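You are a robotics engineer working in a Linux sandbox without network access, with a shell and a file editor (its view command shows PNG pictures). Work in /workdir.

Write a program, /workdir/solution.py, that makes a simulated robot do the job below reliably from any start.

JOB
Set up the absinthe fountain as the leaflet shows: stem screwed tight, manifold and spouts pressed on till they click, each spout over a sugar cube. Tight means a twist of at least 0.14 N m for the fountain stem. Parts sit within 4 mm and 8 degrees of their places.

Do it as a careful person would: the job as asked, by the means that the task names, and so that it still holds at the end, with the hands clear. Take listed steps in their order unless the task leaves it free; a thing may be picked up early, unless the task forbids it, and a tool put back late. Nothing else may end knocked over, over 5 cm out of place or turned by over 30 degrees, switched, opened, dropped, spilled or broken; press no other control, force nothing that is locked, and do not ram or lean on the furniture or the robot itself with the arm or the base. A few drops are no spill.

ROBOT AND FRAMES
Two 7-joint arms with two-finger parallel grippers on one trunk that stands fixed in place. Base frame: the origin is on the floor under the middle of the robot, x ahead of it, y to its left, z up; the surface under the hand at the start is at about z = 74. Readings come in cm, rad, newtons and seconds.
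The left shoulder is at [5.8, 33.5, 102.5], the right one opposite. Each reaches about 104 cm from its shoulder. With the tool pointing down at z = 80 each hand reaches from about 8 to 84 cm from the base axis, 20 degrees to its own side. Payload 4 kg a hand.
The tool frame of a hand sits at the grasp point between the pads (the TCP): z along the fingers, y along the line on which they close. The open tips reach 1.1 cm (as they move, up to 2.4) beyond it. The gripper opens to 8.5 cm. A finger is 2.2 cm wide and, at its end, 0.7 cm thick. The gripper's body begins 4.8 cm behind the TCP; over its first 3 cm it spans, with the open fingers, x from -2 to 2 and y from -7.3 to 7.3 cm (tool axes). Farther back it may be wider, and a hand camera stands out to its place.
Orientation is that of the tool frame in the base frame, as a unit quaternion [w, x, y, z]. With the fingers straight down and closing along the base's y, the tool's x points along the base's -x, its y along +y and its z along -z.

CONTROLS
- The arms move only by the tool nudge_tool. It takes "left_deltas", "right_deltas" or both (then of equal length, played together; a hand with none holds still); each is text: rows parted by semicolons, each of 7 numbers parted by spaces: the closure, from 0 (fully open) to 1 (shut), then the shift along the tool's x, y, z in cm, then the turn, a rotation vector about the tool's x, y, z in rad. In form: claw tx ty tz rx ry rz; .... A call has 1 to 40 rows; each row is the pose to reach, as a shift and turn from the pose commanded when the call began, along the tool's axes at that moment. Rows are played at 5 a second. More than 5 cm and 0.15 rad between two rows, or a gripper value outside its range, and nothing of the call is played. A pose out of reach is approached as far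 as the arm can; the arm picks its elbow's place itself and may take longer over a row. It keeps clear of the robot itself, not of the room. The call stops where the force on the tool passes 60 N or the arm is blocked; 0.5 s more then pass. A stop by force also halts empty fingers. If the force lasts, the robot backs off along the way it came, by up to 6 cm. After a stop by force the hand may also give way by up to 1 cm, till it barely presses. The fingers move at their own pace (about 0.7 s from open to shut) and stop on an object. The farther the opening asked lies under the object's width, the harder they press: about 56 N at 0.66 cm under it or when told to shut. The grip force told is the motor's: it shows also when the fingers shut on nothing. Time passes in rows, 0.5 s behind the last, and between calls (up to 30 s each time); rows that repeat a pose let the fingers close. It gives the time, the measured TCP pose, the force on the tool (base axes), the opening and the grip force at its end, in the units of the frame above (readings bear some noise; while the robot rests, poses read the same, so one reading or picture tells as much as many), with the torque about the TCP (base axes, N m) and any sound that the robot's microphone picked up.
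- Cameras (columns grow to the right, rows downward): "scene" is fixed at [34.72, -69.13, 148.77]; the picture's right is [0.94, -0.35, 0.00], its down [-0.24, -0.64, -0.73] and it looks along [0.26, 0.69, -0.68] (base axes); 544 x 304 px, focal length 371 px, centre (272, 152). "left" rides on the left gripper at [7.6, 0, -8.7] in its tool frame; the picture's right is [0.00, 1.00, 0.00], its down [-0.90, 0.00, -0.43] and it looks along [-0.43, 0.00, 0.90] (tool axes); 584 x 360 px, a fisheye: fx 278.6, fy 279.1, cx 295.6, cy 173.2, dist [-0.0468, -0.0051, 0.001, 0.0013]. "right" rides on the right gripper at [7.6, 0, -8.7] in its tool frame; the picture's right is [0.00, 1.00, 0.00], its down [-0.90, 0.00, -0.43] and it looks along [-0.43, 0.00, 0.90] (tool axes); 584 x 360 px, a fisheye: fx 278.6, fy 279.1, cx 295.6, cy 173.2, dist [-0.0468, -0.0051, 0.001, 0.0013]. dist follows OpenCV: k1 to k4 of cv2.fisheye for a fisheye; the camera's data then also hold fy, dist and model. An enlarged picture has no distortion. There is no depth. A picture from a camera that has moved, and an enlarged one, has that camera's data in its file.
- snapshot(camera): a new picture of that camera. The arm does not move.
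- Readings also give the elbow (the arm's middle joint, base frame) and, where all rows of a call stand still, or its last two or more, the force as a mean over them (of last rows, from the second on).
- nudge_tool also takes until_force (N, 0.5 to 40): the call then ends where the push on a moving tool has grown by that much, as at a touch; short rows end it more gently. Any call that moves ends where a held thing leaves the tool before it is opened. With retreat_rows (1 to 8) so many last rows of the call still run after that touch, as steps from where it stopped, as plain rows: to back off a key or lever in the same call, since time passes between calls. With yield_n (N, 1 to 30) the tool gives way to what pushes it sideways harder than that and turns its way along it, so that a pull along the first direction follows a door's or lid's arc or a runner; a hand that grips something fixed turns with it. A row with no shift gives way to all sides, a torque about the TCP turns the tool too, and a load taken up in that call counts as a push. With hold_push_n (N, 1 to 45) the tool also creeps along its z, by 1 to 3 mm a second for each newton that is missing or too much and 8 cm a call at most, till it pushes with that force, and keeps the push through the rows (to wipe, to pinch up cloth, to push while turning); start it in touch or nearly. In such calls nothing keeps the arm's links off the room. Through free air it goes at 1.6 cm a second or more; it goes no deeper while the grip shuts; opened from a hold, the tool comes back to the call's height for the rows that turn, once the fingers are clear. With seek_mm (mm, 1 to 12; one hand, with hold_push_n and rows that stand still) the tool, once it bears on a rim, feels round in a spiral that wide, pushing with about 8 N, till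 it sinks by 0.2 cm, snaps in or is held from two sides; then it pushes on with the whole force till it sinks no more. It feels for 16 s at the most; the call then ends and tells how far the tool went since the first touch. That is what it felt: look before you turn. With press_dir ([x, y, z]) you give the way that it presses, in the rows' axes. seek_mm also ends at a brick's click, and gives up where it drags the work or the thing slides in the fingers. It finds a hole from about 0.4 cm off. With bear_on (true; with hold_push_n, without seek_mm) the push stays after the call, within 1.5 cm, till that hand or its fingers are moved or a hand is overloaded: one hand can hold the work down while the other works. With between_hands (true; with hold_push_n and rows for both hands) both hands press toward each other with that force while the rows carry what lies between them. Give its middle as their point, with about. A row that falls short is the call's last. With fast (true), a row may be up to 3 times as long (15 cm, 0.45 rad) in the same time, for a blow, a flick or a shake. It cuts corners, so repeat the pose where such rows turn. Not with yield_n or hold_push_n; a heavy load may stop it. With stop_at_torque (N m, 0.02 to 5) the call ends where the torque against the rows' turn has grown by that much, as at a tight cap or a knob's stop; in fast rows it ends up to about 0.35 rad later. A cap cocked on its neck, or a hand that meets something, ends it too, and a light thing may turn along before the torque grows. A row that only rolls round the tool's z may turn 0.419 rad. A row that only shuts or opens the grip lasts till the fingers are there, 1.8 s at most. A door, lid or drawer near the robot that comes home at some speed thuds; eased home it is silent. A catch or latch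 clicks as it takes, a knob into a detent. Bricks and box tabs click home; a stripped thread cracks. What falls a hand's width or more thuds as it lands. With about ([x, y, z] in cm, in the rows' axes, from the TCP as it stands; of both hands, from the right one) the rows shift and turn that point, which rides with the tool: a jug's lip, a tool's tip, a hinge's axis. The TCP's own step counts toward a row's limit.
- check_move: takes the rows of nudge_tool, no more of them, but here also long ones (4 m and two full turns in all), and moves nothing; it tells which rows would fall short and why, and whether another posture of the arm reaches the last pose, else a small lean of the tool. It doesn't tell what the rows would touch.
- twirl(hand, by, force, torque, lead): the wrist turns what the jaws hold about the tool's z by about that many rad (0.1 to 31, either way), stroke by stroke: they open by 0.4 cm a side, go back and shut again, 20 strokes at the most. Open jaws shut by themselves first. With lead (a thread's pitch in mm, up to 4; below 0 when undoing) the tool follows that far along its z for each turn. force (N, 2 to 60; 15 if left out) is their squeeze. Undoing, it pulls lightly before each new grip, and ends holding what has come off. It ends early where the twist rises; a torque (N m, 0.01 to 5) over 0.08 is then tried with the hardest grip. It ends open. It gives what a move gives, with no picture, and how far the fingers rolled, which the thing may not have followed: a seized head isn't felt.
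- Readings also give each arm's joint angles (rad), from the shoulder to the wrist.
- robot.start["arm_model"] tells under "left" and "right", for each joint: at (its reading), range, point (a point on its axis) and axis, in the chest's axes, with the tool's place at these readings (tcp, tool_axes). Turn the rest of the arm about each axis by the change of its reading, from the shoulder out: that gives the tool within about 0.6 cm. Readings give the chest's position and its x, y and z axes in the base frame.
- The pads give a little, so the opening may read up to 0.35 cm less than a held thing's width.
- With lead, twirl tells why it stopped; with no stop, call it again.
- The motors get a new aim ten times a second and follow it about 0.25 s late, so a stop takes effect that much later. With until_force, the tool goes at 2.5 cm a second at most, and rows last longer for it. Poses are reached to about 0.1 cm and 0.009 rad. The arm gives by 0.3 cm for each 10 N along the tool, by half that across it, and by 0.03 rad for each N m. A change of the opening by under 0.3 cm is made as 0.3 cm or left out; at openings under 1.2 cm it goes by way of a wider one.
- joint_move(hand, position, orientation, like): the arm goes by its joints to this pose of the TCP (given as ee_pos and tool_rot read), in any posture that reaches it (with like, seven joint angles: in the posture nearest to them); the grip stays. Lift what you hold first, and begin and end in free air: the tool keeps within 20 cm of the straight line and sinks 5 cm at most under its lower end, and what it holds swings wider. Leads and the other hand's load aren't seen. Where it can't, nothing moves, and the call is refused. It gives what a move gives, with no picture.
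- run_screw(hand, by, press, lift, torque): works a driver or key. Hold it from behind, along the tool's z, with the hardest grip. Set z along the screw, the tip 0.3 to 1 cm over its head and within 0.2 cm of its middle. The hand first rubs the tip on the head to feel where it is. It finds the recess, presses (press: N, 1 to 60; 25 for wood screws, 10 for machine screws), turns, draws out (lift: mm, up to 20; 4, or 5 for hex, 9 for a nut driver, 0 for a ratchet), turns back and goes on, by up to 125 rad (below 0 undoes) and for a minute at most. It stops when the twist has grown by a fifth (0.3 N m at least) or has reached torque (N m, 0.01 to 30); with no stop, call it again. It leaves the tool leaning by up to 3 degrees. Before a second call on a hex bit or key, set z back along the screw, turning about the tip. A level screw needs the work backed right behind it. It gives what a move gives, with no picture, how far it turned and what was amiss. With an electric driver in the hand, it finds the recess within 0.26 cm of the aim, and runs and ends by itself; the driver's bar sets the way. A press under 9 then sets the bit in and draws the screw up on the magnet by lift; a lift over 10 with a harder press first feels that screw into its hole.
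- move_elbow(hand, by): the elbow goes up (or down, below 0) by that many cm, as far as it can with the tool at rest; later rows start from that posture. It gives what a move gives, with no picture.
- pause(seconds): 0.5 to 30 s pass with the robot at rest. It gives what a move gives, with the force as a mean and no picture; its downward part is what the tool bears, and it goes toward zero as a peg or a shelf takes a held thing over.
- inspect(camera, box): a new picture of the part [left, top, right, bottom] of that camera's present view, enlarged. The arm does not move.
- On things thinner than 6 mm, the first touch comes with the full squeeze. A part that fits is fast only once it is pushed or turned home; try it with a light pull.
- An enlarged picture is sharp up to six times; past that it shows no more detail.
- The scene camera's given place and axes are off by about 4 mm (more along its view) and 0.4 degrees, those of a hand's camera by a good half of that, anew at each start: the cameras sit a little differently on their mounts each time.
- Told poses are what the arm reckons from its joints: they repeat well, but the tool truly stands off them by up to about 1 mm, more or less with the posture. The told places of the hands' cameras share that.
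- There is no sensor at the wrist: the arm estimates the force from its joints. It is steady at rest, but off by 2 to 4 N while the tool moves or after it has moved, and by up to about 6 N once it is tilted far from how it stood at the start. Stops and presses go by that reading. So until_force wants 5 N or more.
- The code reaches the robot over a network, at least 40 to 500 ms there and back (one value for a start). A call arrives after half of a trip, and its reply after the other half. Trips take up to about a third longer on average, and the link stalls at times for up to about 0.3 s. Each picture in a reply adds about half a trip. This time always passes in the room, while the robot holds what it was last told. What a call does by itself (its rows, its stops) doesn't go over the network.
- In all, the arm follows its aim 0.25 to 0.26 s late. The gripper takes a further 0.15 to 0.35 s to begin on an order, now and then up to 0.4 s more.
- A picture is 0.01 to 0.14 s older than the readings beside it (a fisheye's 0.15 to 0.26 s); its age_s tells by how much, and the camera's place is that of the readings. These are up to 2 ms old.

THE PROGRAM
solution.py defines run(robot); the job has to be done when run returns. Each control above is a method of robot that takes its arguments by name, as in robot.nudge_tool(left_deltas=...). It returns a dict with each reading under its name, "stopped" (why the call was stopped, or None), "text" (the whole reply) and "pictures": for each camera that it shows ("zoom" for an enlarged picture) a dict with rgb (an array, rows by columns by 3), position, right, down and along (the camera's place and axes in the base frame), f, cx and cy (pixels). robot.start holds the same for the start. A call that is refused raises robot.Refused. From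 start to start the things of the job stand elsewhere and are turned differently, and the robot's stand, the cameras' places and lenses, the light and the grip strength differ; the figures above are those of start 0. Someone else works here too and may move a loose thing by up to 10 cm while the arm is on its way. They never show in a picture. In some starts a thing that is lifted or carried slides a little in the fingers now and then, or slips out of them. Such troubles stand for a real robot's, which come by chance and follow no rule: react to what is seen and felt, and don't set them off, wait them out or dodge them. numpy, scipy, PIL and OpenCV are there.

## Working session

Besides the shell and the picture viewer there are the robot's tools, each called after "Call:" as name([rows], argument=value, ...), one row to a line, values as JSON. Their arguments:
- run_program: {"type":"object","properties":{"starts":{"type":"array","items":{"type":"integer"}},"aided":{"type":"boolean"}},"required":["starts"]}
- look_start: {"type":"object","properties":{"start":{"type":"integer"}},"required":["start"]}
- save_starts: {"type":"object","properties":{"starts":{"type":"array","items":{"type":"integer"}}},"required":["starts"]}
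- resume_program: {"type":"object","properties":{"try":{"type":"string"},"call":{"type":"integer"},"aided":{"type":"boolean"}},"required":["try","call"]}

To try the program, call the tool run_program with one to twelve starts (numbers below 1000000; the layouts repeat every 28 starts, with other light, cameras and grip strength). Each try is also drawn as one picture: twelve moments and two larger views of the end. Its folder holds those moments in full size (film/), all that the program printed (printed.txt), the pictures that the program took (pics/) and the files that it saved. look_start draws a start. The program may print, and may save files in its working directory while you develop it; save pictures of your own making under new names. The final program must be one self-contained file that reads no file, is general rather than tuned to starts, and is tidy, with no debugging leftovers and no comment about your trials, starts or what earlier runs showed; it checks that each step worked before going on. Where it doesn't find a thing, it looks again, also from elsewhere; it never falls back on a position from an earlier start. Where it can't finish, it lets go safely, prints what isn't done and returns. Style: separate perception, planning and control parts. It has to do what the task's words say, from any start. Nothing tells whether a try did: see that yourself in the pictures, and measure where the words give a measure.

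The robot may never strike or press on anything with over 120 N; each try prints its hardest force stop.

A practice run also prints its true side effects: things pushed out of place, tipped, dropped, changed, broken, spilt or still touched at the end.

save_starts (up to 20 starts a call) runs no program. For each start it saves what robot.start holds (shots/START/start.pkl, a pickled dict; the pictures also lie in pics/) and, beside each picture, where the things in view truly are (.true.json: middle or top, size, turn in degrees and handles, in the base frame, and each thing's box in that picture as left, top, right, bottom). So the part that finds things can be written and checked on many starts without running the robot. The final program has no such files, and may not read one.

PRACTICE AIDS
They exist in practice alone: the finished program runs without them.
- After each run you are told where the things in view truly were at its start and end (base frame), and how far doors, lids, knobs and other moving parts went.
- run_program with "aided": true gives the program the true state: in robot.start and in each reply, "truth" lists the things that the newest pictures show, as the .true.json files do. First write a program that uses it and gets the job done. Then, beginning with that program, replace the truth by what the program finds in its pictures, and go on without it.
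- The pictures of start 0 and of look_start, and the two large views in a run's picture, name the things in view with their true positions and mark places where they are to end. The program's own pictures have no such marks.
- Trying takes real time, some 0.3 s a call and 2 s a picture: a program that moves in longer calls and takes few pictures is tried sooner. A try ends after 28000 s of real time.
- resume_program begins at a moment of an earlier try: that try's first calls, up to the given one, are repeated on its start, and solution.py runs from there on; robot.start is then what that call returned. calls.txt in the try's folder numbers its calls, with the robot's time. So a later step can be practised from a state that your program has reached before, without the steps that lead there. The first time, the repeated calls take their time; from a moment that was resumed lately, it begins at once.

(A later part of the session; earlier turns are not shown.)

```bash
cd /workdir && cat src/30_plan.py src/35_grasps.py
```

```text
# ----------------------------------------------------------------- planning

FULL_GAP = 8.5
BACK, RISE = 8.0, 6.0
LEANS = (0, 0.26, 0.52, 0.7)


def tip_reach(gap):
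    """How far the fingertips stand beyond the TCP at an opening."""
    return np.interp(gap, [0, 2, 4, 6, 7.5, FULL_GAP], [2.45, 2.46, 2.28, 1.93, 1.5, 1.13])


def hand_balls(gap):
    """Balls (x, y, z, radius) in the tool frame that cover the hand."""
    tip, half = tip_reach(gap), gap / 2
    finger = [(x, half + out, tip - back, radius) for x in (-0.65, 0, 0.65)
              for out, back, radius in ((0.35, 0.4, 0.45), (0.65, 1.2, 0.7))]
    finger += [(0, half + 0.6, tip - 2.4, 1.15), (0, half + 0.8, tip - 3.8, 1.4), (0, half + 1.9, tip - 5.2, 1.4),
               (0, half * 0.55 + 3.6, -5.8, 1.6), (0, half * 0.25 + 4.9, -7.9, 1.8)]
    body = [(0, 0, -6.6, 2.2), (0, 0, -10.0, 3.9), (8.0, 0, -9.8, 2.2), (5.0, 0, -11.5, 1.8), (-4.2, 0, -10.0, 2.8)]
    body += [(5.6, y, -15.4, 2.6) for y in (-2.6, 0, 2.6)] + [(0, 0, -back, 4.8) for back in (14, 18, 22, 26, 31)]
    return np.array(finger + [(x, -y, z, r) for x, y, z, r in finger] + body)


def shells(balls):
    """Points all round each ball."""
    return balls[:, None, :3] + balls[:, None, 3:] * unit(np.array(list(itertools.product((-1, 0, 1), repeat=3))))


def finger_shells(gap):
    """Points round the parts of the hand that its own camera sees; the space between the pads stays free."""
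    balls = hand_balls(gap)
    balls = balls[balls[:, 2] > -7]
    points, side = shells(balls), np.sign(balls[:, 1:2])
    points[..., 1] += side * np.maximum(0, gap / 2 - side * points[..., 1])
    return points


class Kinematics:
    """An arm as shoulder, elbow and wrist, solved with the elbow up."""

    def __init__(self, model, chest):
        points, axes = np.array(model['point']), np.array(model['axis'])
        corners = np.array([points[1], points[3], points[5], model['tcp']])
        links = np.diff(corners, axis=0)
        self.shoulder = np.array(chest) + [points[0, 0], points[0, 1], points[1, 2]]
        self.lengths = np.linalg.norm(links, axis=1)
        self.signs = np.ones(7)
        self.signs[0] = np.sign(axes[0, 2])
        self.signs[2::2] = np.sign(np.sum(axes[2::2] * links, axis=1))
        self.limits = np.array(model['range']) + [0.12, -0.12]
        self.flange = np.eye(4)
        self.flange[:3, :3] = np.round(self.forward(model['at'])[0][:3, :3].T @ np.array(model['tool_axes']).T)

    def forward(self, joints):
        """The tool's pose and the places of shoulder, elbow and wrist."""
        q = self.signs * joints
        pose, places = shift(*self.shoulder), []
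        for k, length in enumerate(self.lengths):
            places.append(pose[:3, 3])
            pose = pose @ turn(z=q[2 * k]) @ turn(y=q[2 * k + 1]) @ shift(z=length)
        return pose @ turn(z=q[6]) @ self.flange, np.array(places)

    def span(self, bend):
        upper, fore, _ = self.lengths
        return np.sqrt(upper ** 2 + fore ** 2 + 2 * upper * fore * np.cos(bend))

    def wrist(self, pose):
        return pose[:3, 3] - self.lengths[2] * pose[:3, 2] - self.shoulder

    def solve(self, pose):
        """The joint angles for a tool pose, or None where it is out of reach."""
        upper, fore, _ = self.lengths
        wrist = self.wrist(pose)
        cosine = (wrist @ wrist - upper ** 2 - fore ** 2) / (2 * upper * fore)
        if abs(cosine) >= 1:
            return None
        bend, swing = np.arccos(cosine), np.arctan2(wrist[1], wrist[0])
        lean = np.arctan2(np.hypot(*wrist[:2]), wrist[2]) - np.arctan2(fore * np.sin(bend), upper + fore * cosine)
        rest = (turn(z=swing) @ turn(y=lean + bend)).T @ pose @ self.flange.T
        for flip in (1, -1):
            joints = self.signs * [swing, lean, 0, bend, np.arctan2(flip * rest[1, 2], flip * rest[0, 2]),
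                                   flip * np.arccos(np.clip(rest[2, 2], -1, 1)),
                                   np.arctan2(flip * rest[2, 1], -flip * rest[2, 0])]
            if abs(joints[4]) < 2.0 and np.all((joints > self.limits[:, 0]) & (joints < self.limits[:, 1])):
                return joints
        return None

    def shifted(self, joints, way):
        """The posture with the tool shifted by `way`, and drawn in as far as the reach asks."""
        pose = shift(*way) @ self.forward(joints)[0]
        wrist = self.wrist(pose)
        room = np.sqrt(max(self.span(0.4) ** 2 - wrist[2] ** 2, 1.0))
        pose[:2, 3] -= wrist[:2] * max(0.0, 1 - room / np.hypot(*wrist[:2]))
        posture = self.solve(pose)
        return posture if posture is not None and np.abs(posture - joints).max() < 1.5 else None

    def balls(self, joints, gap, load=None):
        """Balls in the base frame that cover arm, hand and load (points in the tool frame)."""
        pose, (shoulder, elbow, wrist) = self.forward(joints)
        balls = hand_balls(gap)
        if load is not None:
            balls = np.vstack([balls, np.c_[load, np.full(len(load), 0.3)]])
        links = np.vstack([np.linspace(shoulder, elbow, 6)[2:], np.linspace(elbow, wrist, 5)])
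        return np.vstack([np.c_[apply(pose, balls[:, :3]), balls[:, 3]], np.c_[links, np.full(len(links), 5.5)]])


class Space:
    """What a hand has to keep clear of: things, the other arm and the table."""

    def __init__(self, things, balls=None, floor=TABLE):
        self.tree = cKDTree(np.vstack([[[0, 0, 0]]] + [thing.surface() for thing in things]))
        self.balls, self.floor = balls, floor

    def with_balls(self, balls):
        other = copy.copy(self)
        other.balls = balls
        return other

    def gaps(self, balls):
        """The room round each ball, the table left aside."""
        room = self.tree.query(balls[:, :3], distance_upper_bound=15)[0].clip(max=15) - balls[:, 3]
        if self.balls is not None:
            apart = np.linalg.norm(balls[:, None, :3] - self.balls[:, :3], axis=2) - self.balls[:, 3]
            room = np.minimum(room, apart.min(axis=1) - balls[:, 3])
        return room

    def clearance(self, balls):
        return min(self.gaps(balls).min(), (balls[:, 2] - balls[:, 3]).min() - self.floor)

    def hides(self, eye, point, spare):
        """Whether a thing stands in the line of sight, up to `spare` before its end."""
        ray = np.linspace(eye, point - unit(point - eye) * spare, 25)
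        return self.gaps(np.c_[ray, np.zeros(len(ray))]).min() < 1.5


def plan_route(arm, start, goal, space, gap, load):
    """The postures to pass on the way to `goal`, each reached by a straight joint move."""
    def room(joints):
        return space.clearance(arm.balls(joints, gap, load))

    ends = [(arm.forward(q)[0][:3, 3], room(q)) for q in (start, goal)]

    def passable(a, b):
        path = np.linspace(a, b, 4 + int(np.abs((b - a) * [4, 4, 2, 3, 1.5, 2, 1]).sum() * 5))
        places = np.array([arm.forward(q)[0][:3, 3] for q in path])
        if places[:, 2].min() < min(places[0, 2], places[-1, 2]) - 3.0:
            return False
        if np.linalg.norm(places - np.linspace(places[0], places[-1], len(path)), axis=1).max() > 14:
            return False
        return all(room(q) >= min([3.0] + [free - 0.3 + 0.2 * np.linalg.norm(place - end) for end, free in ends])
                   for q, place in zip(path, places))

    def detours():
        """Stops on the way, each as a share of the way and a shift from there: none, overhead ones, then any."""
        yield []
        for height, shares in itertools.product((4, 8, 14, 22, 30), ((0.5,), (0, 1), (0, 0.5, 1), (0, 0.25, 0.5, 0.75, 1))):
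            yield [(share, height * UP) for share in shares]
        for ways in np.random.default_rng(0).normal((0, 0, 10), 8, (300, 3, 3)):
            yield zip((0, 0.5, 1), ways)

    for detour in detours():
        stops = [arm.shifted(start + share * (goal - start), way) for share, way in detour]
        route = [start] + [stop for stop in stops if stop is not None] + [goal]
        if all(passable(a, b) for a, b in itertools.pairwise(route)):
            return route[1:]
    return None


def plan_view(arm, joints, point, height, space, gap, load=None):
    """A tool pose that looks down on `point` from `height` above it, or None."""
    out = unit((point - arm.shoulder) * [1, 1, 0])
    options = []
    for lean, yaw in itertools.product((0.2, 0.4, 0.6, 0.0, -0.25), around(12)):
        tool = shift(*point) @ turn(*np.cross(out, UP) * lean) @ turn(z=yaw) @ DOWN @ shift(z=-height / np.cos(lean))
        posture = arm.solve(tool)
        if posture is not None and posture[3] > 0.4 and space.clearance(arm.balls(posture, gap, load)) > 2:
            hidden = space.hides(apply(tool, CAMERA_MOUNT[:3, 3]), point, 9)
            options.append((abs(lean - 0.15) * 6 + abs(posture[6]) + 0.2 * np.abs(posture - joints).max() + 4 * hidden, tool))
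    return min(options, key=lambda option: option[0])[1] if options else None


def plan_lookout(arm, tool, point, space, gap, load):
    """A pose near `tool` from which the camera sees `point` past the load."""
    outward, axis = unit(tool[:3, 0] * [1, 1, 0]), shift(*point)
    for aside, rise, yaw in itertools.product((6, 3, 0), (RISE, RISE + 4), (0, 0.6, -0.6)):
        lookout = axis @ turn(z=yaw) @ shift(*rise * UP - aside * outward) @ inverse(axis) @ tool
        posture = arm.solve(lookout)
        if posture is not None and space.clearance(arm.balls(posture, gap, load)) > 2:
            return lookout
    return lifted(tool, RISE)


@dataclass(eq=False)
class Grasp:
    """A way to hold a thing: `pose` is the tool's in the thing's frame."""
    pose: np.ndarray
    width: float
    squeeze: float
    opening: float
    cost: float
    fits: bool


def pinches(frame, width, depth, pitches, squeeze=1.0, spare=2.0, cost=0.0, fits=True):
    """Grasps that close along the y of `frame`, their tips `depth` beyond its origin, each leaning by a pitch."""
    return [Grasp(frame @ turn(y=pitch) @ shift(z=depth - tip_reach(width)), width, squeeze,
                  min(FULL_GAP, width + spare), cost + 3 * abs(pitch), fits and abs(pitch) < 0.55) for pitch in pitches]


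def touches(frames, gap):
    """Ways to set the fingertips, `gap` apart, on the origin of each frame; leaning, they touch with their corners."""
    return [Grasp(frame @ turn(y=pitch) @ shift(1.1 * bool(pitch), 0, -tip_reach(gap)), gap, 0, gap, 5 * pitch, True)
            for frame in frames for pitch in LEANS[:3]]


def from_above(height, yaw=0.0):
    return shift(z=height) @ turn(z=yaw) @ DOWN


def from_aside(height, width, depth, pitches=LEANS[:3], yaws=(0,), **options):
    """Grasps across a thing's axis, with the camera toward its foot or its top; they serve to turn it upright."""
    return [grasp for yaw, roll in itertools.product(yaws, (0, np.pi)) for grasp in pinches(
        shift(z=height) @ turn(z=yaw) @ turn(y=np.pi / 2) @ turn(z=roll), width, depth, pitches, fits=False, **options)]


def from_below(height, width, depth):
    return pinches(shift(z=height), width, depth, LEANS[:3], fits=False)


def spout_grasps():
    """By the head from above, best with the nozzle toward the camera; from the flanks as it lies."""
    grasps = []
    for yaw in (0, np.pi):
        grasps += pinches(shift(x=0.45) @ from_above(0.8, yaw), 1.4, 0.42, (0, 0.17, -0.17), spare=1.4,
                          cost=0.0 if yaw else 2.0)
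        for side, pitch in itertools.product((1, -1), LEANS[:3]):
            flank = turn(x=side * np.pi / 2) @ turn(z=yaw)
            across = flank @ turn(z=np.pi / 2)
            depth = (0.6 - 1.1 * np.sin(pitch)) / np.cos(pitch)
            lead = (across @ turn(y=pitch))[2, 2]
            grasps += pinches(shift(VALVE_OFFSET, 0, 1.18) @ flank, 2.53, depth, [pitch], fits=False)
            grasps += pinches(shift(3.045, 0, 0.1 + lead) @ across, 7.49, depth, [pitch], cost=1.0, fits=False)
    return grasps


def seal_grasps():
    """By the wall, which keeps the ring round: from above, from below, or from end to end as it lies."""
    grasps = pinches(shift(y=1.8) @ from_above(2.75), 1.1, 0.55, LEANS[:3], squeeze=0.45, spare=1.2)
    grasps += pinches(shift(0, 1.6, 0.25), 0.8, 0.6, LEANS[:3], squeeze=0.45, spare=1.3, fits=False)
    for roll in (-np.pi / 2, np.pi / 2):
        grasps += pinches(shift(-1.8, 0, 1.5) @ turn(y=np.pi / 2) @ turn(z=roll), 3.0, 0.9, [0], squeeze=0.5, fits=False)
    return grasps


GRASPS = {
    STEM: pinches(from_above(10.95), 2.76, 2.1, [0]) + [
        grasp for depth, cost in ((1.3, 0), (0.85, 0.5), (0.6, 1))
        for grasp in from_aside(5.4, 2.6, depth, spare=2.4, cost=cost)],
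    GLASS: pinches(from_above(8.5), 5.6, 1.6, LEANS, squeeze=0.5) + from_aside(3.2, 3.3, 1.0, squeeze=0.6, spare=3.0),
    GRILLE: pinches(from_above(1.3), 5.72, 0.6, LEANS) + from_below(0.9, 5.72, 0.3),
    CUBE: (pinches(from_above(1.0), 1.6, 0.65, [0], 0.35, 1.0)
           + pinches(from_above(1.15), 1.6, 0.45, LEANS[1:3], 0.35, 1.0)),
    MANIFOLD: ([grasp for yaw in around(24)[:12] for grasp in pinches(from_above(4.2, yaw), 4.78, 1.1, LEANS[:3])]
               + from_aside(4.2, 4.78, 1.0, (-0.26, 0, 0.26), [np.pi / 2]) + from_below(2.9, 4.78, 0.9)),
    SPOUT: spout_grasps(),
    SEAL: seal_grasps(),
    GLOBE: pinches(from_above(10.4), 5.64, 0.7, LEANS, squeeze=0.5),
    LID: pinches(from_above(3.25), 1.8, 0.8, LEANS) + from_aside(0.95, 5.8, 1.0, (-0.52, -0.26, 0.26, 0.52)),
}
TOUCHES = {
    MANIFOLD: touches([from_above(5.0, yaw) for yaw in around(12)[:6]], 3.75),
    SPOUT: touches([shift(x=0.45) @ from_above(1.26, yaw) for yaw in (0, np.pi)], 0.0),
    SEAL: touches([from_above(3.0)], 2.9),
}


@dataclass(eq=False)
class Stance:
    """An arm with a grasp on a thing at `pose`."""
    cost: float
    arm: Kinematics
    grasp: Grasp
    pose: np.ndarray

    @property
    def tool(self):
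        return self.pose @ self.grasp.pose


def poses_alike(kind, pose):
    """The poses in which a thing looks and sits as in this one."""
    return [pose @ turn(z=angle) for angle in around(round(2 * np.pi / kind.period) if kind.period else 24)]


def strain(arm, tool, grasp, space):
    """How awkward it is to come to a tool pose and to lift from it; infinite where it can't be done."""
    tips = [(x, side * (grasp.width / 2 + y), tip_reach(grasp.width)) for x in (-1.1, 1.1) for y in (0, 0.7) for side in (-1, 1)]
    if tool[2, 2] > (0.4 if tool[2, 3] > TABLE + 12 else -0.6) or apply(tool, tips)[:, 2].min() < TABLE + 0.1:
        return np.inf
    postures = []
    for pose in (lifted(tool, RISE), tool, tool @ shift(z=-BACK)):
        postures.append(arm.solve(pose))
        if postures[-1] is None or np.abs(postures[-1] - postures[0]).max() > 1.0:
            return np.inf
    balls = arm.balls(postures[1], grasp.opening)
    if (balls[:, 2] - balls[:, 3]).min() < TABLE - 0.05:
        return np.inf
    ways = [0 * UP, 2 * UP, RISE * UP, *np.outer((-2, -5, -BACK), tool[:3, 2])]
    room = space.gaps(np.vstack([balls + [*way, 0] for way in ways])).min()
    if room < 0.05:
        return np.inf
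    hidden = space.hides(apply(tool @ shift(z=-BACK), CAMERA_MOUNT[:3, 3]), apply(tool, [0, 0, 2]), 7)
    bend = min(posture[3] for posture in postures)
    return 1.5 * max(0, 1.8 - room) + 5 * max(0, 0.6 - bend) + 0.15 * abs(postures[1][6]) + hidden


def stances(holds, kind, pose, space):
    """The best stance on a thing at `pose` for each (arm, grasp) that has one."""
    found = {}
    for arm, grasp in holds:
        best = min((Stance(grasp.cost + strain(arm, alike @ grasp.pose, grasp, space), arm, grasp, alike)
                    for alike in poses_alike(kind, pose)), key=lambda stance: stance.cost)
        if best.cost < np.inf:
            found[arm, grasp] = best
    return found


def plan_meeting(kind, give, take, space):
    """Where one arm holds a thing out for the other to take: both their stances, or None.

    A thing held from its side is offered upright, one held from below with its top toward the other hand.
    """
    heading = give.grasp.pose[:3, 2]
    if give.arm is take.arm or heading[2] < -0.6:
        return None
    attitudes = [turn(z=-np.arctan2(heading[1], heading[0]))]
    if heading[2] > 0.6:
        attitudes = [turn(y=np.pi / 2) @ turn(z=spin) for spin in around(4)]
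    side = np.sign(give.arm.shoulder[1])
    options = []
    for z, x, y, forward, attitude in itertools.product((16, 22, 28), (40, 48), (0, -10, 10, -20), (0.2, 0.7), attitudes):
        pose = shift(x, y, TABLE + z) @ turn(z=side * (forward - np.pi / 2)) @ attitude
        postures = [give.arm.solve(pose @ give.grasp.pose @ shift(z=-back)) for back in (0, BACK)]
        if any(posture is None for posture in postures) or np.abs(postures[0] - postures[1]).max() > 1:
            continue
        balls = give.arm.balls(postures[0], give.grasp.width, apply(inverse(give.grasp.pose), kind.surface[::5]))
        if min(space.clearance(balls), space.clearance(give.arm.balls(postures[1], give.grasp.opening))) < 4:
            continue
        beside = space.with_balls(give.arm.balls(postures[0], give.grasp.width))
        for taken in stances([(take.arm, take.grasp)], kind, pose, beside).values():
            options.append((Stance(0, give.arm, give.grasp, pose), taken))
        if len(options) > 3:
            break
    return min(options, key=lambda pair: pair[1].cost, default=None)


@dataclass
class Transfer:
    """A pick and a placing, with a handover between them if `meeting` is given."""
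    pick: Stance
    place: Stance
    meeting: tuple = None
    final: bool = True


def join(kind, picks, places, space):
    """The easiest transfer from one of the picks to one of the places, or None."""
    pairs = sorted(itertools.product(picks.values(), places.values()), key=lambda pair: pair[0].cost + pair[1].cost)
    for pick, place in pairs:
        if pick.arm is place.arm and pick.grasp is place.grasp:
            return Transfer(pick, place)
    for pick, place in pairs:
        meeting = plan_meeting(kind, pick, place, space)
        if meeting:
            return Transfer(pick, place, meeting)
    return None


def free_poses(kind, rest, space):
    """Poses in which a thing rests on the table with room all round; the handiest first."""
    spots = np.array([(x, y, TABLE + 1, kind.radius) for x in range(36, 68, 4) for y in range(-32, 44, 4)], float)
    room = space.gaps(spots)
    order = np.argsort(0.1 * np.hypot(spots[:, 0] - 42, spots[:, 1]) - room.clip(max=5))
    yaws = around(6) if kind.period or abs(rest[2, 2]) < 0.9 else [0]
    return [shift(*spots[k, :2], TABLE) @ turn(z=yaw) @ rest for k in order if room[k] > 1.5 for yaw in yaws][:90]


def plan_setting_aside(arm, grasp, kind, space):
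    """A stance in which an arm can put what it holds on the table."""
    for rest in [*kind.rests, shift(z=-kind.surface[:, 2].min())]:
        for pose in free_poses(kind, rest, space)[:30]:
            for stance in stances([(arm, grasp)], kind, pose, space).values():
                return stance
    raise Trouble(f'there is no room to put the {kind.name} down')


def plan_transfer(arms, thing, goal, space, misgivings):
    """The next transfer that brings a thing to `goal`: there itself, or to a place on the table on the way.

    `misgivings` counts how often each (arm, grasp) has been tried in vain.
    """
    kind = thing.kind
    holds = list(itertools.product(arms, GRASPS[kind]))
    picks = stances(holds, kind, thing.pose, space)
    places = stances([hold for hold in holds if hold[1].fits], kind, goal, space)
    if not picks or not places:
        raise Trouble(f'no hand gets at the {kind.name}' + (' or its place' if picks else ''))
    for hold, stance in [*picks.items(), *places.items()]:
        stance.cost += 0.4 * misgivings[hold] ** 2
    transfer = join(kind, picks, places, space)
    if transfer:
        return transfer
    for rest in sorted(kind.rests, key=lambda rest: -rest[2, :3] @ thing.pose[2, :3]):
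        for pose in free_poses(kind, rest, space):
            puts = stances(picks, kind, pose, space)
            if puts and join(kind, stances(holds, kind, pose, space), places, space):
                hold = min(puts, key=lambda hold: picks[hold].cost + puts[hold].cost)
                return Transfer(picks[hold], puts[hold], final=False)
    raise Trouble(f'there is no way to bring the {kind.name} to its place')
```

```bash
cd /workdir && cat src/40_control.py src/45_place.py
```

```text
# ------------------------------------------------------------------ control

class Hand:
    """One arm with its gripper and its camera."""

    def __init__(self, robot, side, readings):
        self.robot, self.side, self.readings = robot, side, readings
        self.arm = Kinematics(robot.start['arm_model'][side], robot.start['chest position'])
        self.outward = np.sign(self.arm.shoulder[1])
        self.home = shift(33, 46 * self.outward, TABLE + 32) @ turn(z=0.9 * self.outward) @ DOWN
        self.aim = self.pose
        self.claw = float(np.clip(1 - self.gap / FULL_GAP, 0, 1))
        self.mount_error, self.calibrated = np.eye(4), False
        self.held = self.hold = self.grasp = None
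        self.clicked = False

    def read(self, name):
        return np.array(self.readings[f'{self.side}_{name}'], float)

    @property
    def pose(self):
        w, x, y, z = self.read('tool_rot')
        pose = shift(*self.read('ee_pos'))
        pose[:3, :3] = Rotation.from_quat([x, y, z, w]).as_matrix()
        return pose

    @property
    def gap(self):
        return float(self.read('finger_gap'))

    @property
    def joints(self):
        return self.read('joint angles')

    @property
    def force(self):
        return self.read('contact_force')

    def load(self):
        """Points of the held thing in the tool frame."""
        return None if self.held is None else apply(self.hold, self.held.kind.surface[::5])

    def tool_for(self, pose):
        """The tool pose that puts the held thing at `pose`."""
        return pose @ inverse(self.hold)

    def balls(self):
        return self.arm.balls(self.joints, self.gap, self.load())

    def feels(self, grasp):
        """Whether the fingers are closed on something as wide as the grasp expects."""
        return abs(self.gap - grasp.width) < 0.55 and self.read('gripper_force') > 1.5

    def call(self, control, **arguments):
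        try:
            reply = getattr(self.robot, control)(**arguments)
        except self.robot.Refused as refusal:
            raise Refusal(f'{control} was refused: {refusal}') from None
        self.readings.update(reply)
        self.clicked |= 'snap' in str(reply.get('heard'))
        if self.held is not None:
            thing = self.held
            thing.pose = self.pose @ self.hold
            if not self.feels(self.grasp):
                self.held, self.aim = None, self.pose
                raise Lost(thing, f'the {thing.kind.name} slipped out of the {self.side} hand')
        return reply

    def play(self, poses, **options):
        """Plays tool poses as rows, and keeps track of the commanded pose."""
        steps = [inverse(self.aim) @ pose for pose in poses]
        rows = [[self.claw, *step[:3, 3], *rotation_vector(step)] for step in steps]
        text = '; '.join(' '.join(f'{value:.4f}' for value in row) for row in rows)
        reply = self.call('nudge_tool', **{f'{self.side}_deltas': text}, **options)
        self.aim = poses[-1] if not reply['stopped'] and distance(self.pose, poses[-1]) < 2.2 else self.pose
        return reply

    def line(self, target, step=2.0, **options):
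        """Moves the tool straight toward a pose, and tells whether nothing stopped it."""
        way = inverse(self.aim) @ target
        spin = rotation_vector(way)
        count = int(min(40, 1 + max(np.linalg.norm(way[:3, 3]) / step, np.linalg.norm(spin) / 0.1)))
        poses = [self.aim @ shift(*way[:3, 3] * share) @ turn(*spin * share) for share in np.arange(1, count + 1) / count]
        return not self.play(poses, **options)['stopped']

    def move(self, target, step=2.0, **options):
        if not self.line(target, step, **options) or distance(self.pose, target) > 0.5:
            raise Trouble(f'the {self.side} hand did not get where it should')

    def grip(self, gap, sink=0.0):
        self.claw = float(np.clip(1 - gap / FULL_GAP, 0, 1))
        self.play([lifted(self.aim, -depth) for depth in (np.linspace(0, sink, 7) if sink else [0])])

    def take(self, thing, grasp):
        """Closes the fingers on a thing."""
        self.grip(grasp.width - grasp.squeeze)
        if not self.feels(grasp):
            self.grip(grasp.opening)
            raise Lost(thing, f'the {self.side} fingers did not close on the {thing.kind.name}')
        self.held, self.hold, self.grasp = thing, inverse(self.pose) @ thing.pose, grasp

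    def release(self):
        """Lets go; a finger in the seal's bore comes free of the rubber by sliding a little deeper."""
        depth, self.held = 0.4 * (self.held.kind is SEAL and self.grasp.fits), None
        self.grip(self.grasp.opening, depth)

    def withdraw(self, target):
        """Moves out to a pose; fingers that come off something can end the first try early."""
        if not self.line(target):
            self.line(target)

    def back_off(self):
        self.withdraw(self.aim @ shift(z=-BACK))

    def swing(self, joints, pose=None, splits=2):
        """Moves by the joints to a posture; a move that is refused is split in two."""
        pose = self.arm.forward(joints)[0] if pose is None else pose
        x, y, z, w = Rotation.from_matrix(pose[:3, :3]).as_quat().tolist()
        try:
            reply = self.call('joint_move', hand=self.side, position=pose[:3, 3].tolist(),
                              orientation=[w, x, y, z], like=joints.tolist())
        except Refusal:
            if not splits:
                raise
            self.swing((self.joints + joints) / 2, None, splits - 1)
            self.swing(joints, pose, splits - 1)
            return
        self.aim = self.pose if reply['stopped'] else pose
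        if reply['stopped']:
            raise Trouble(f'the {self.side} arm was stopped on its way: {reply["stopped"]}')

    def travel(self, target, space):
        """Goes to a tool pose by a way that is clear."""
        goal = self.arm.solve(target)
        route = None if goal is None else plan_route(self.arm, self.joints, goal, space, self.gap, self.load())
        if route is None:
            raise Trouble(f'the {self.side} arm finds no clear way')
        for stop in route[:-1]:
            self.swing(stop)
        self.swing(goal, target)

    def approach(self, target):
        """Moves toward a pose, and tells whether it got there without meeting anything."""
        return self.line(target, step=0.5, until_force=9) or distance(self.pose, target) < 0.2

    def touch_down(self, target):
        """Lowers the tool gently toward a pose, till it touches."""
        self.line(target, step=0.15, until_force=6)

    def press(self, limit, leeway=0.6):
        """Presses down till a click or till the force is at its limit; then eases off.

        The tool gives way sideways, and stops when it is led aside by more than `leeway`.
        """
        free, start = self.force, self.pose
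        self.touch_down(lifted(self.aim, -2.0))
        for _ in range(18):
            x, y, push = self.force - free
            if self.clicked or push > limit or np.linalg.norm((self.pose - start)[:2, 3]) > leeway:
                break
            self.play([shift(0.015 * x, 0.015 * y, -min(0.4, 0.03 * (limit + 4 - push))) @ self.aim] * 3)
        self.line(self.pose, step=0.4)

    def twirl(self, torque, lead):
        """Turns what stands between the fingers for some strokes, and tells whether the twist rose to `torque`."""
        reply = self.call('twirl', hand=self.side, by=25, force=20, torque=torque, lead=lead)
        self.aim = self.pose
        return 'rose to the torque' in str(reply['stopped'])

    def view(self, picture, covers):
        fingers = apply(self.pose, finger_shells(self.gap))
        return View(picture, self.pose, self.mount_error, np.vstack([fingers, shells(covers)]))

    def snapshot(self, covers):
        return self.view(self.call('snapshot', camera=self.side)['pictures'][self.side], covers)

    def inspect(self, point, radius, covers):
        """An enlarged view of what lies within `radius` of a point."""
        lens = Lens(self.robot.start['pictures'][self.side], self.pose @ CAMERA_MOUNT)
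        half = np.clip(lens.focal[0] * radius / np.linalg.norm(point - lens.eye), 30, 170)
        centre = lens.project(point).clip(half, lens.size - 1 - half)
        box = np.r_[centre - half, centre + half].round().astype(int).tolist()
        return self.view(self.call('inspect', camera=self.side, box=box)['pictures']['zoom'], covers)


# ------------------------------------------------- looking round the workplace

STOCK = {LEAFLET: 1, BASE: 1, BLOCK: 1, SEAL: 1, SPOUT: 2, GLOBE: 1, GLASS: 2, STEM: 1, MANIFOLD: 1,
         GRILLE: 2, LID: 1, CUBE: 2}
TABLE_LOW, TABLE_HIGH = np.array([26.0, -50.0]), np.array([102.0, 72.0])
SURVEYS = [[(x, y) for y, way in ((48, 1), (21, -1), (-33, 1), (-6, -1)) for x in (44, 62, 79)[::way]],
           [(x, y) for y, way in ((58, 1), (34, -1), (10, 1), (-40, 1), (-16, -1)) for x in (38, 54, 72)[::way]]]


class Workplace:
    """The things on the table as far as they are known, and the looking that keeps this true."""

    def __init__(self, hands):
        self.hands, self.things, self.surveys = hands, [], itertools.cycle(SURVEYS)

    def other(self, hand):
        return self.hands[hand is self.hands[0]]

    def nearest_hands(self, point):
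        return sorted(self.hands, key=lambda hand: np.linalg.norm(point - hand.arm.shoulder))

    def loose(self, kind):
        return [thing for thing in self.things if thing.kind is kind and not thing.fitted]

    def space(self, hand=None, without=None):
        """What is in a hand's way; till the leaflet is found, that is all up to its height."""
        apart = [without] + [each.held for each in self.hands]
        return Space([thing for thing in self.things if thing not in apart], hand and self.other(hand).balls(),
                     TABLE if self.loose(LEAFLET) else TABLE + 25)

    def park(self, hand):
        if distance(hand.pose, hand.home) > 1:
            hand.travel(hand.home, self.space(hand))

    def go(self, hand, tool):
        self.park(self.other(hand))
        hand.travel(tool, self.space(hand))

    def covers(self, hand, point, thing=None):
        """Balls round what the hands put between a camera and a point, but for the thing looked at."""
        eye = apply(hand.pose, CAMERA_MOUNT[:3, 3])
        other = self.other(hand)
        balls = other.arm.balls(other.joints, other.gap)
        if hand.held not in (None, thing):
            points = hand.held.surface()[::3]
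            balls = np.vstack([balls, np.c_[points, np.full(len(points), 0.7)]])
        return balls[np.linalg.norm(balls[:, :3] - eye, axis=1) < np.linalg.norm(point - eye) + 0.5]

    def look_down(self, hand, point, height):
        """Takes a hand to where it looks down on a point, and tells whether there is such a place."""
        tool = plan_view(hand.arm, hand.joints, point, height, self.space(), hand.gap, hand.load())
        if tool is not None:
            self.go(hand, tool)
        return tool is not None

    def overview(self, points, low=TABLE_LOW, high=TABLE_HIGH):
        """Views from above on some points of the table, put together."""
        views = []
        for point in np.c_[points, np.full(len(points), TABLE)]:
            for height, hand in itertools.product((29.5, 37), self.nearest_hands(point)):
                if self.look_down(hand, point, height):
                    views.append(hand.snapshot(self.covers(hand, point)))
                    break
        if not views:
            raise Trouble('no hand gets a view of the table')
        return Overview(views, np.maximum(low, TABLE_LOW), np.minimum(high, TABLE_HIGH), bool(self.things))

    def overviews(self, near):
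        """Ever more overviews: round a point if one is given, then of the whole table."""
        for angles in () if near is None else (around(4), around(4) + np.pi / 4):
            points = near[:2] + 10 * np.c_[np.cos(angles), np.sin(angles)]
            yield self.overview(points.clip((38, -42), (82, 62)), near[:2] - 22, near[:2] + 22)
        for _ in SURVEYS:
            yield self.overview(next(self.surveys))

    def missing(self):
        counts = {kind: count - sum(thing.kind is kind for thing in self.things) for kind, count in STOCK.items()}
        return {kind: count for kind, count in counts.items() if count}

    def take_stock(self, near=None):
        """Looks till all things are found, or till there is nowhere else to look from."""
        for overview in self.overviews(near):
            for kinds in ([LEAFLET], [BASE], [BLOCK], STOCK):
                wanted = {kind: count for kind, count in self.missing().items() if kind in kinds}
                self.things += overview.identify(wanted, self.things)
            if not self.missing():
                break

    def doubt_loose_parts(self):
        """Has all parts on the table looked for and told apart afresh."""
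        for hand in self.hands:
            self.park(hand)
        for thing in self.things:
            thing.missed |= thing.kind in GRASPS and not thing.fitted and all(thing is not hand.held for hand in self.hands)

    def close_up(self, hand, thing, point, radius=None):
        return hand.inspect(point, radius or thing.kind.radius + 1.5, self.covers(hand, point, thing))

    def sight(self, hand, thing, doubt, point=None, radius=None):
        """Measures a thing's pose in an enlarged view of it, or of its part round `point`."""
        point = thing.middle if point is None else point
        pose, score = fit(thing.kind, thing.pose, [self.close_up(hand, thing, point, radius)], doubt, shift(*point))
        if score < thing.kind.least_score:
            raise Lost(thing, f'the {thing.kind.name} is not where it was')
        return pose

    def sight_loose(self, hand, thing):
        """Measures the pose of a thing on the table; after a fall it may lie aslant or the other way up."""
        kind, flat = thing.kind, resting_doubt(thing, 0.45)
        if not thing.upset:
            return self.sight(hand, thing, flat)
        poses = [thing.pose]
        if abs(thing.pose[2, 2]) > 0.99 and any(rest[2, 2] < -0.99 for rest in kind.rests):
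            poses.append(thing.pose @ shift(*kind.middle) @ turn(x=np.pi) @ shift(*-kind.middle))
        view, doubts = self.close_up(hand, thing, thing.middle), [flat, [0.35, 0.35, 0.2, 0.12, 0.12, flat[5]]]
        pose, score = max((fit_sparingly(kind, pose, [view], doubts, shift(*thing.middle), 0.07) for pose in poses),
                          key=lambda found: found[1])
        if score < kind.least_score:
            raise Lost(thing, f'the {kind.name} is not where it was')
        return pose

    def sight_between_fingers(self, hand, thing):
        """Corrects the pose of a resting thing that the fingers stand round."""
        view = self.close_up(hand, thing, thing.middle)
        pose, score = fit(thing.kind, thing.pose, [view], resting_doubt(thing, 0.14))
        if score > judge(thing.kind, thing.pose, [view])[0]:
            thing.pose = pose

    def sight_offered(self, hand, thing):
        """Measures the pose of what the other hand holds out."""
        doubts = [0.25, 0.25, 0, 0, 0, 0], [0.3, 0.3, 0.1, 0.02, 0.02, 0]
        view = self.close_up(hand, thing, thing.middle)
        pose, score = fit_sparingly(thing.kind, thing.pose, [view], doubts, thing.pose @ shift(*thing.kind.middle))
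        if score < 0.6 * thing.kind.least_score:
            raise Trouble(f'the {thing.kind.name} does not show where it is held out')
        return pose

    def sight_held(self, hand, wary=False):
        """Measures how the held thing sits between the fingers, and tells whether that is about as it was gripped.

        If `wary`, as in front of other parts, it takes a clear change to overrule the last measurement.
        """
        thing = hand.held
        spin, roll = 0.015 * bool(thing.kind.period), 0.03 if thing.kind is SEAL else 0.012
        doubts = [0.1, 0.05, 0, 0, 0, spin], [0.2, 0.04, 0.18, roll, 0.06, spin]
        view = self.close_up(hand, thing, thing.middle)
        pose, score = fit_sparingly(thing.kind, thing.pose, [view], doubts, hand.pose @ shift(z=1.5))
        change = np.linalg.norm(apply(pose, thing.kind.surface) - thing.surface(), axis=1).max()
        gain = score - judge(thing.kind, thing.pose, [view])[0]
        if (change > 0.16 and gain > 0.12) if wary else gain > 0.01:
            thing.pose, hand.hold = pose, inverse(hand.pose) @ pose
        return score > 0.6 * thing.kind.least_score and tilt_of(hand.hold @ hand.grasp.pose) < 0.3

    def viewpoints(self, thing):
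        """Hands that look at a thing: first from where they are, then from other places."""
        yield from [hand for hand in self.hands if np.linalg.norm(hand.pose[:3, 3] - thing.top) < 14]
        for height, hand in itertools.product((9, 16), self.nearest_hands(thing.top)):
            if self.look_down(hand, thing.top, height):
                yield hand

    def sightings(self, thing, support=None):
        """The poses in which a fitted thing shows from one viewpoint after another.

        With a `support`, that is measured in the same view, and the thing is taken to lie flat on it.
        """
        spin = 0.04 * bool(thing.kind.period)
        doubts = [[0.25, 0.25, 0, 0, 0, spin], [0.3, 0.3, 0.35, 0.05, 0.05, spin], [0.5, 0.5, 0.6, 0.2, 0.2, spin]]
        for hand in itertools.islice(self.viewpoints(thing), 3):
            view = self.close_up(hand, support or thing, thing.top)
            if support:
                pose, score = fit(support.kind, support.pose, [view], resting_doubt(support, 0.25))
                if score > support.kind.least_score:
                    thing.pose, support.pose = pose @ inverse(support.pose) @ thing.pose, pose
            pose, score = fit_sparingly(thing.kind, thing.pose, [view], doubts[:1] if support else doubts, shift(*thing.top))
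            if score > thing.kind.least_score:
                yield pose

    def calibrate(self, hand, misgivings):
        """Finds how a hand's camera sits on its mount, by looking at one upright round thing from all round."""
        def awkwardness(thing):
            return abs(np.hypot(*(thing.middle - hand.arm.shoulder)[:2]) - 48) + 50 * misgivings[thing.kind]

        thing = min((thing for kind in (GRILLE, SEAL, LID, MANIFOLD) for thing in self.loose(kind)
                     if tilt_of(thing.pose) < 0.1), key=awkwardness, default=None)
        if thing is None:
            raise Trouble('there is nothing to calibrate the cameras on')
        misgivings[thing.kind] += 1
        x, y, _ = thing.top - hand.arm.shoulder
        hand.mount_error, views = np.eye(4), []
        self.park(self.other(hand))
        for k, (back, aside) in enumerate([(9, 0), (23, 7), (9, 0), (23, -7)] * 2):
            for more in (0, 4, 8):
                yaw = np.arctan2(y, x) + hand.outward * (0.4 + k * np.pi / 4)
                tool = shift(*thing.top) @ turn(z=yaw) @ DOWN @ shift(0, aside, -back - more)
                posture = hand.arm.solve(tool)
                if posture is not None and self.space(hand).clearance(hand.arm.balls(posture, hand.gap)) > 2:
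                    self.go(hand, tool)
                    views.append(self.close_up(hand, thing, thing.middle))
                    break
        hand.mount_error, hand.calibrated = estimate_mount_error(views, thing), True
        misgivings.clear()
```

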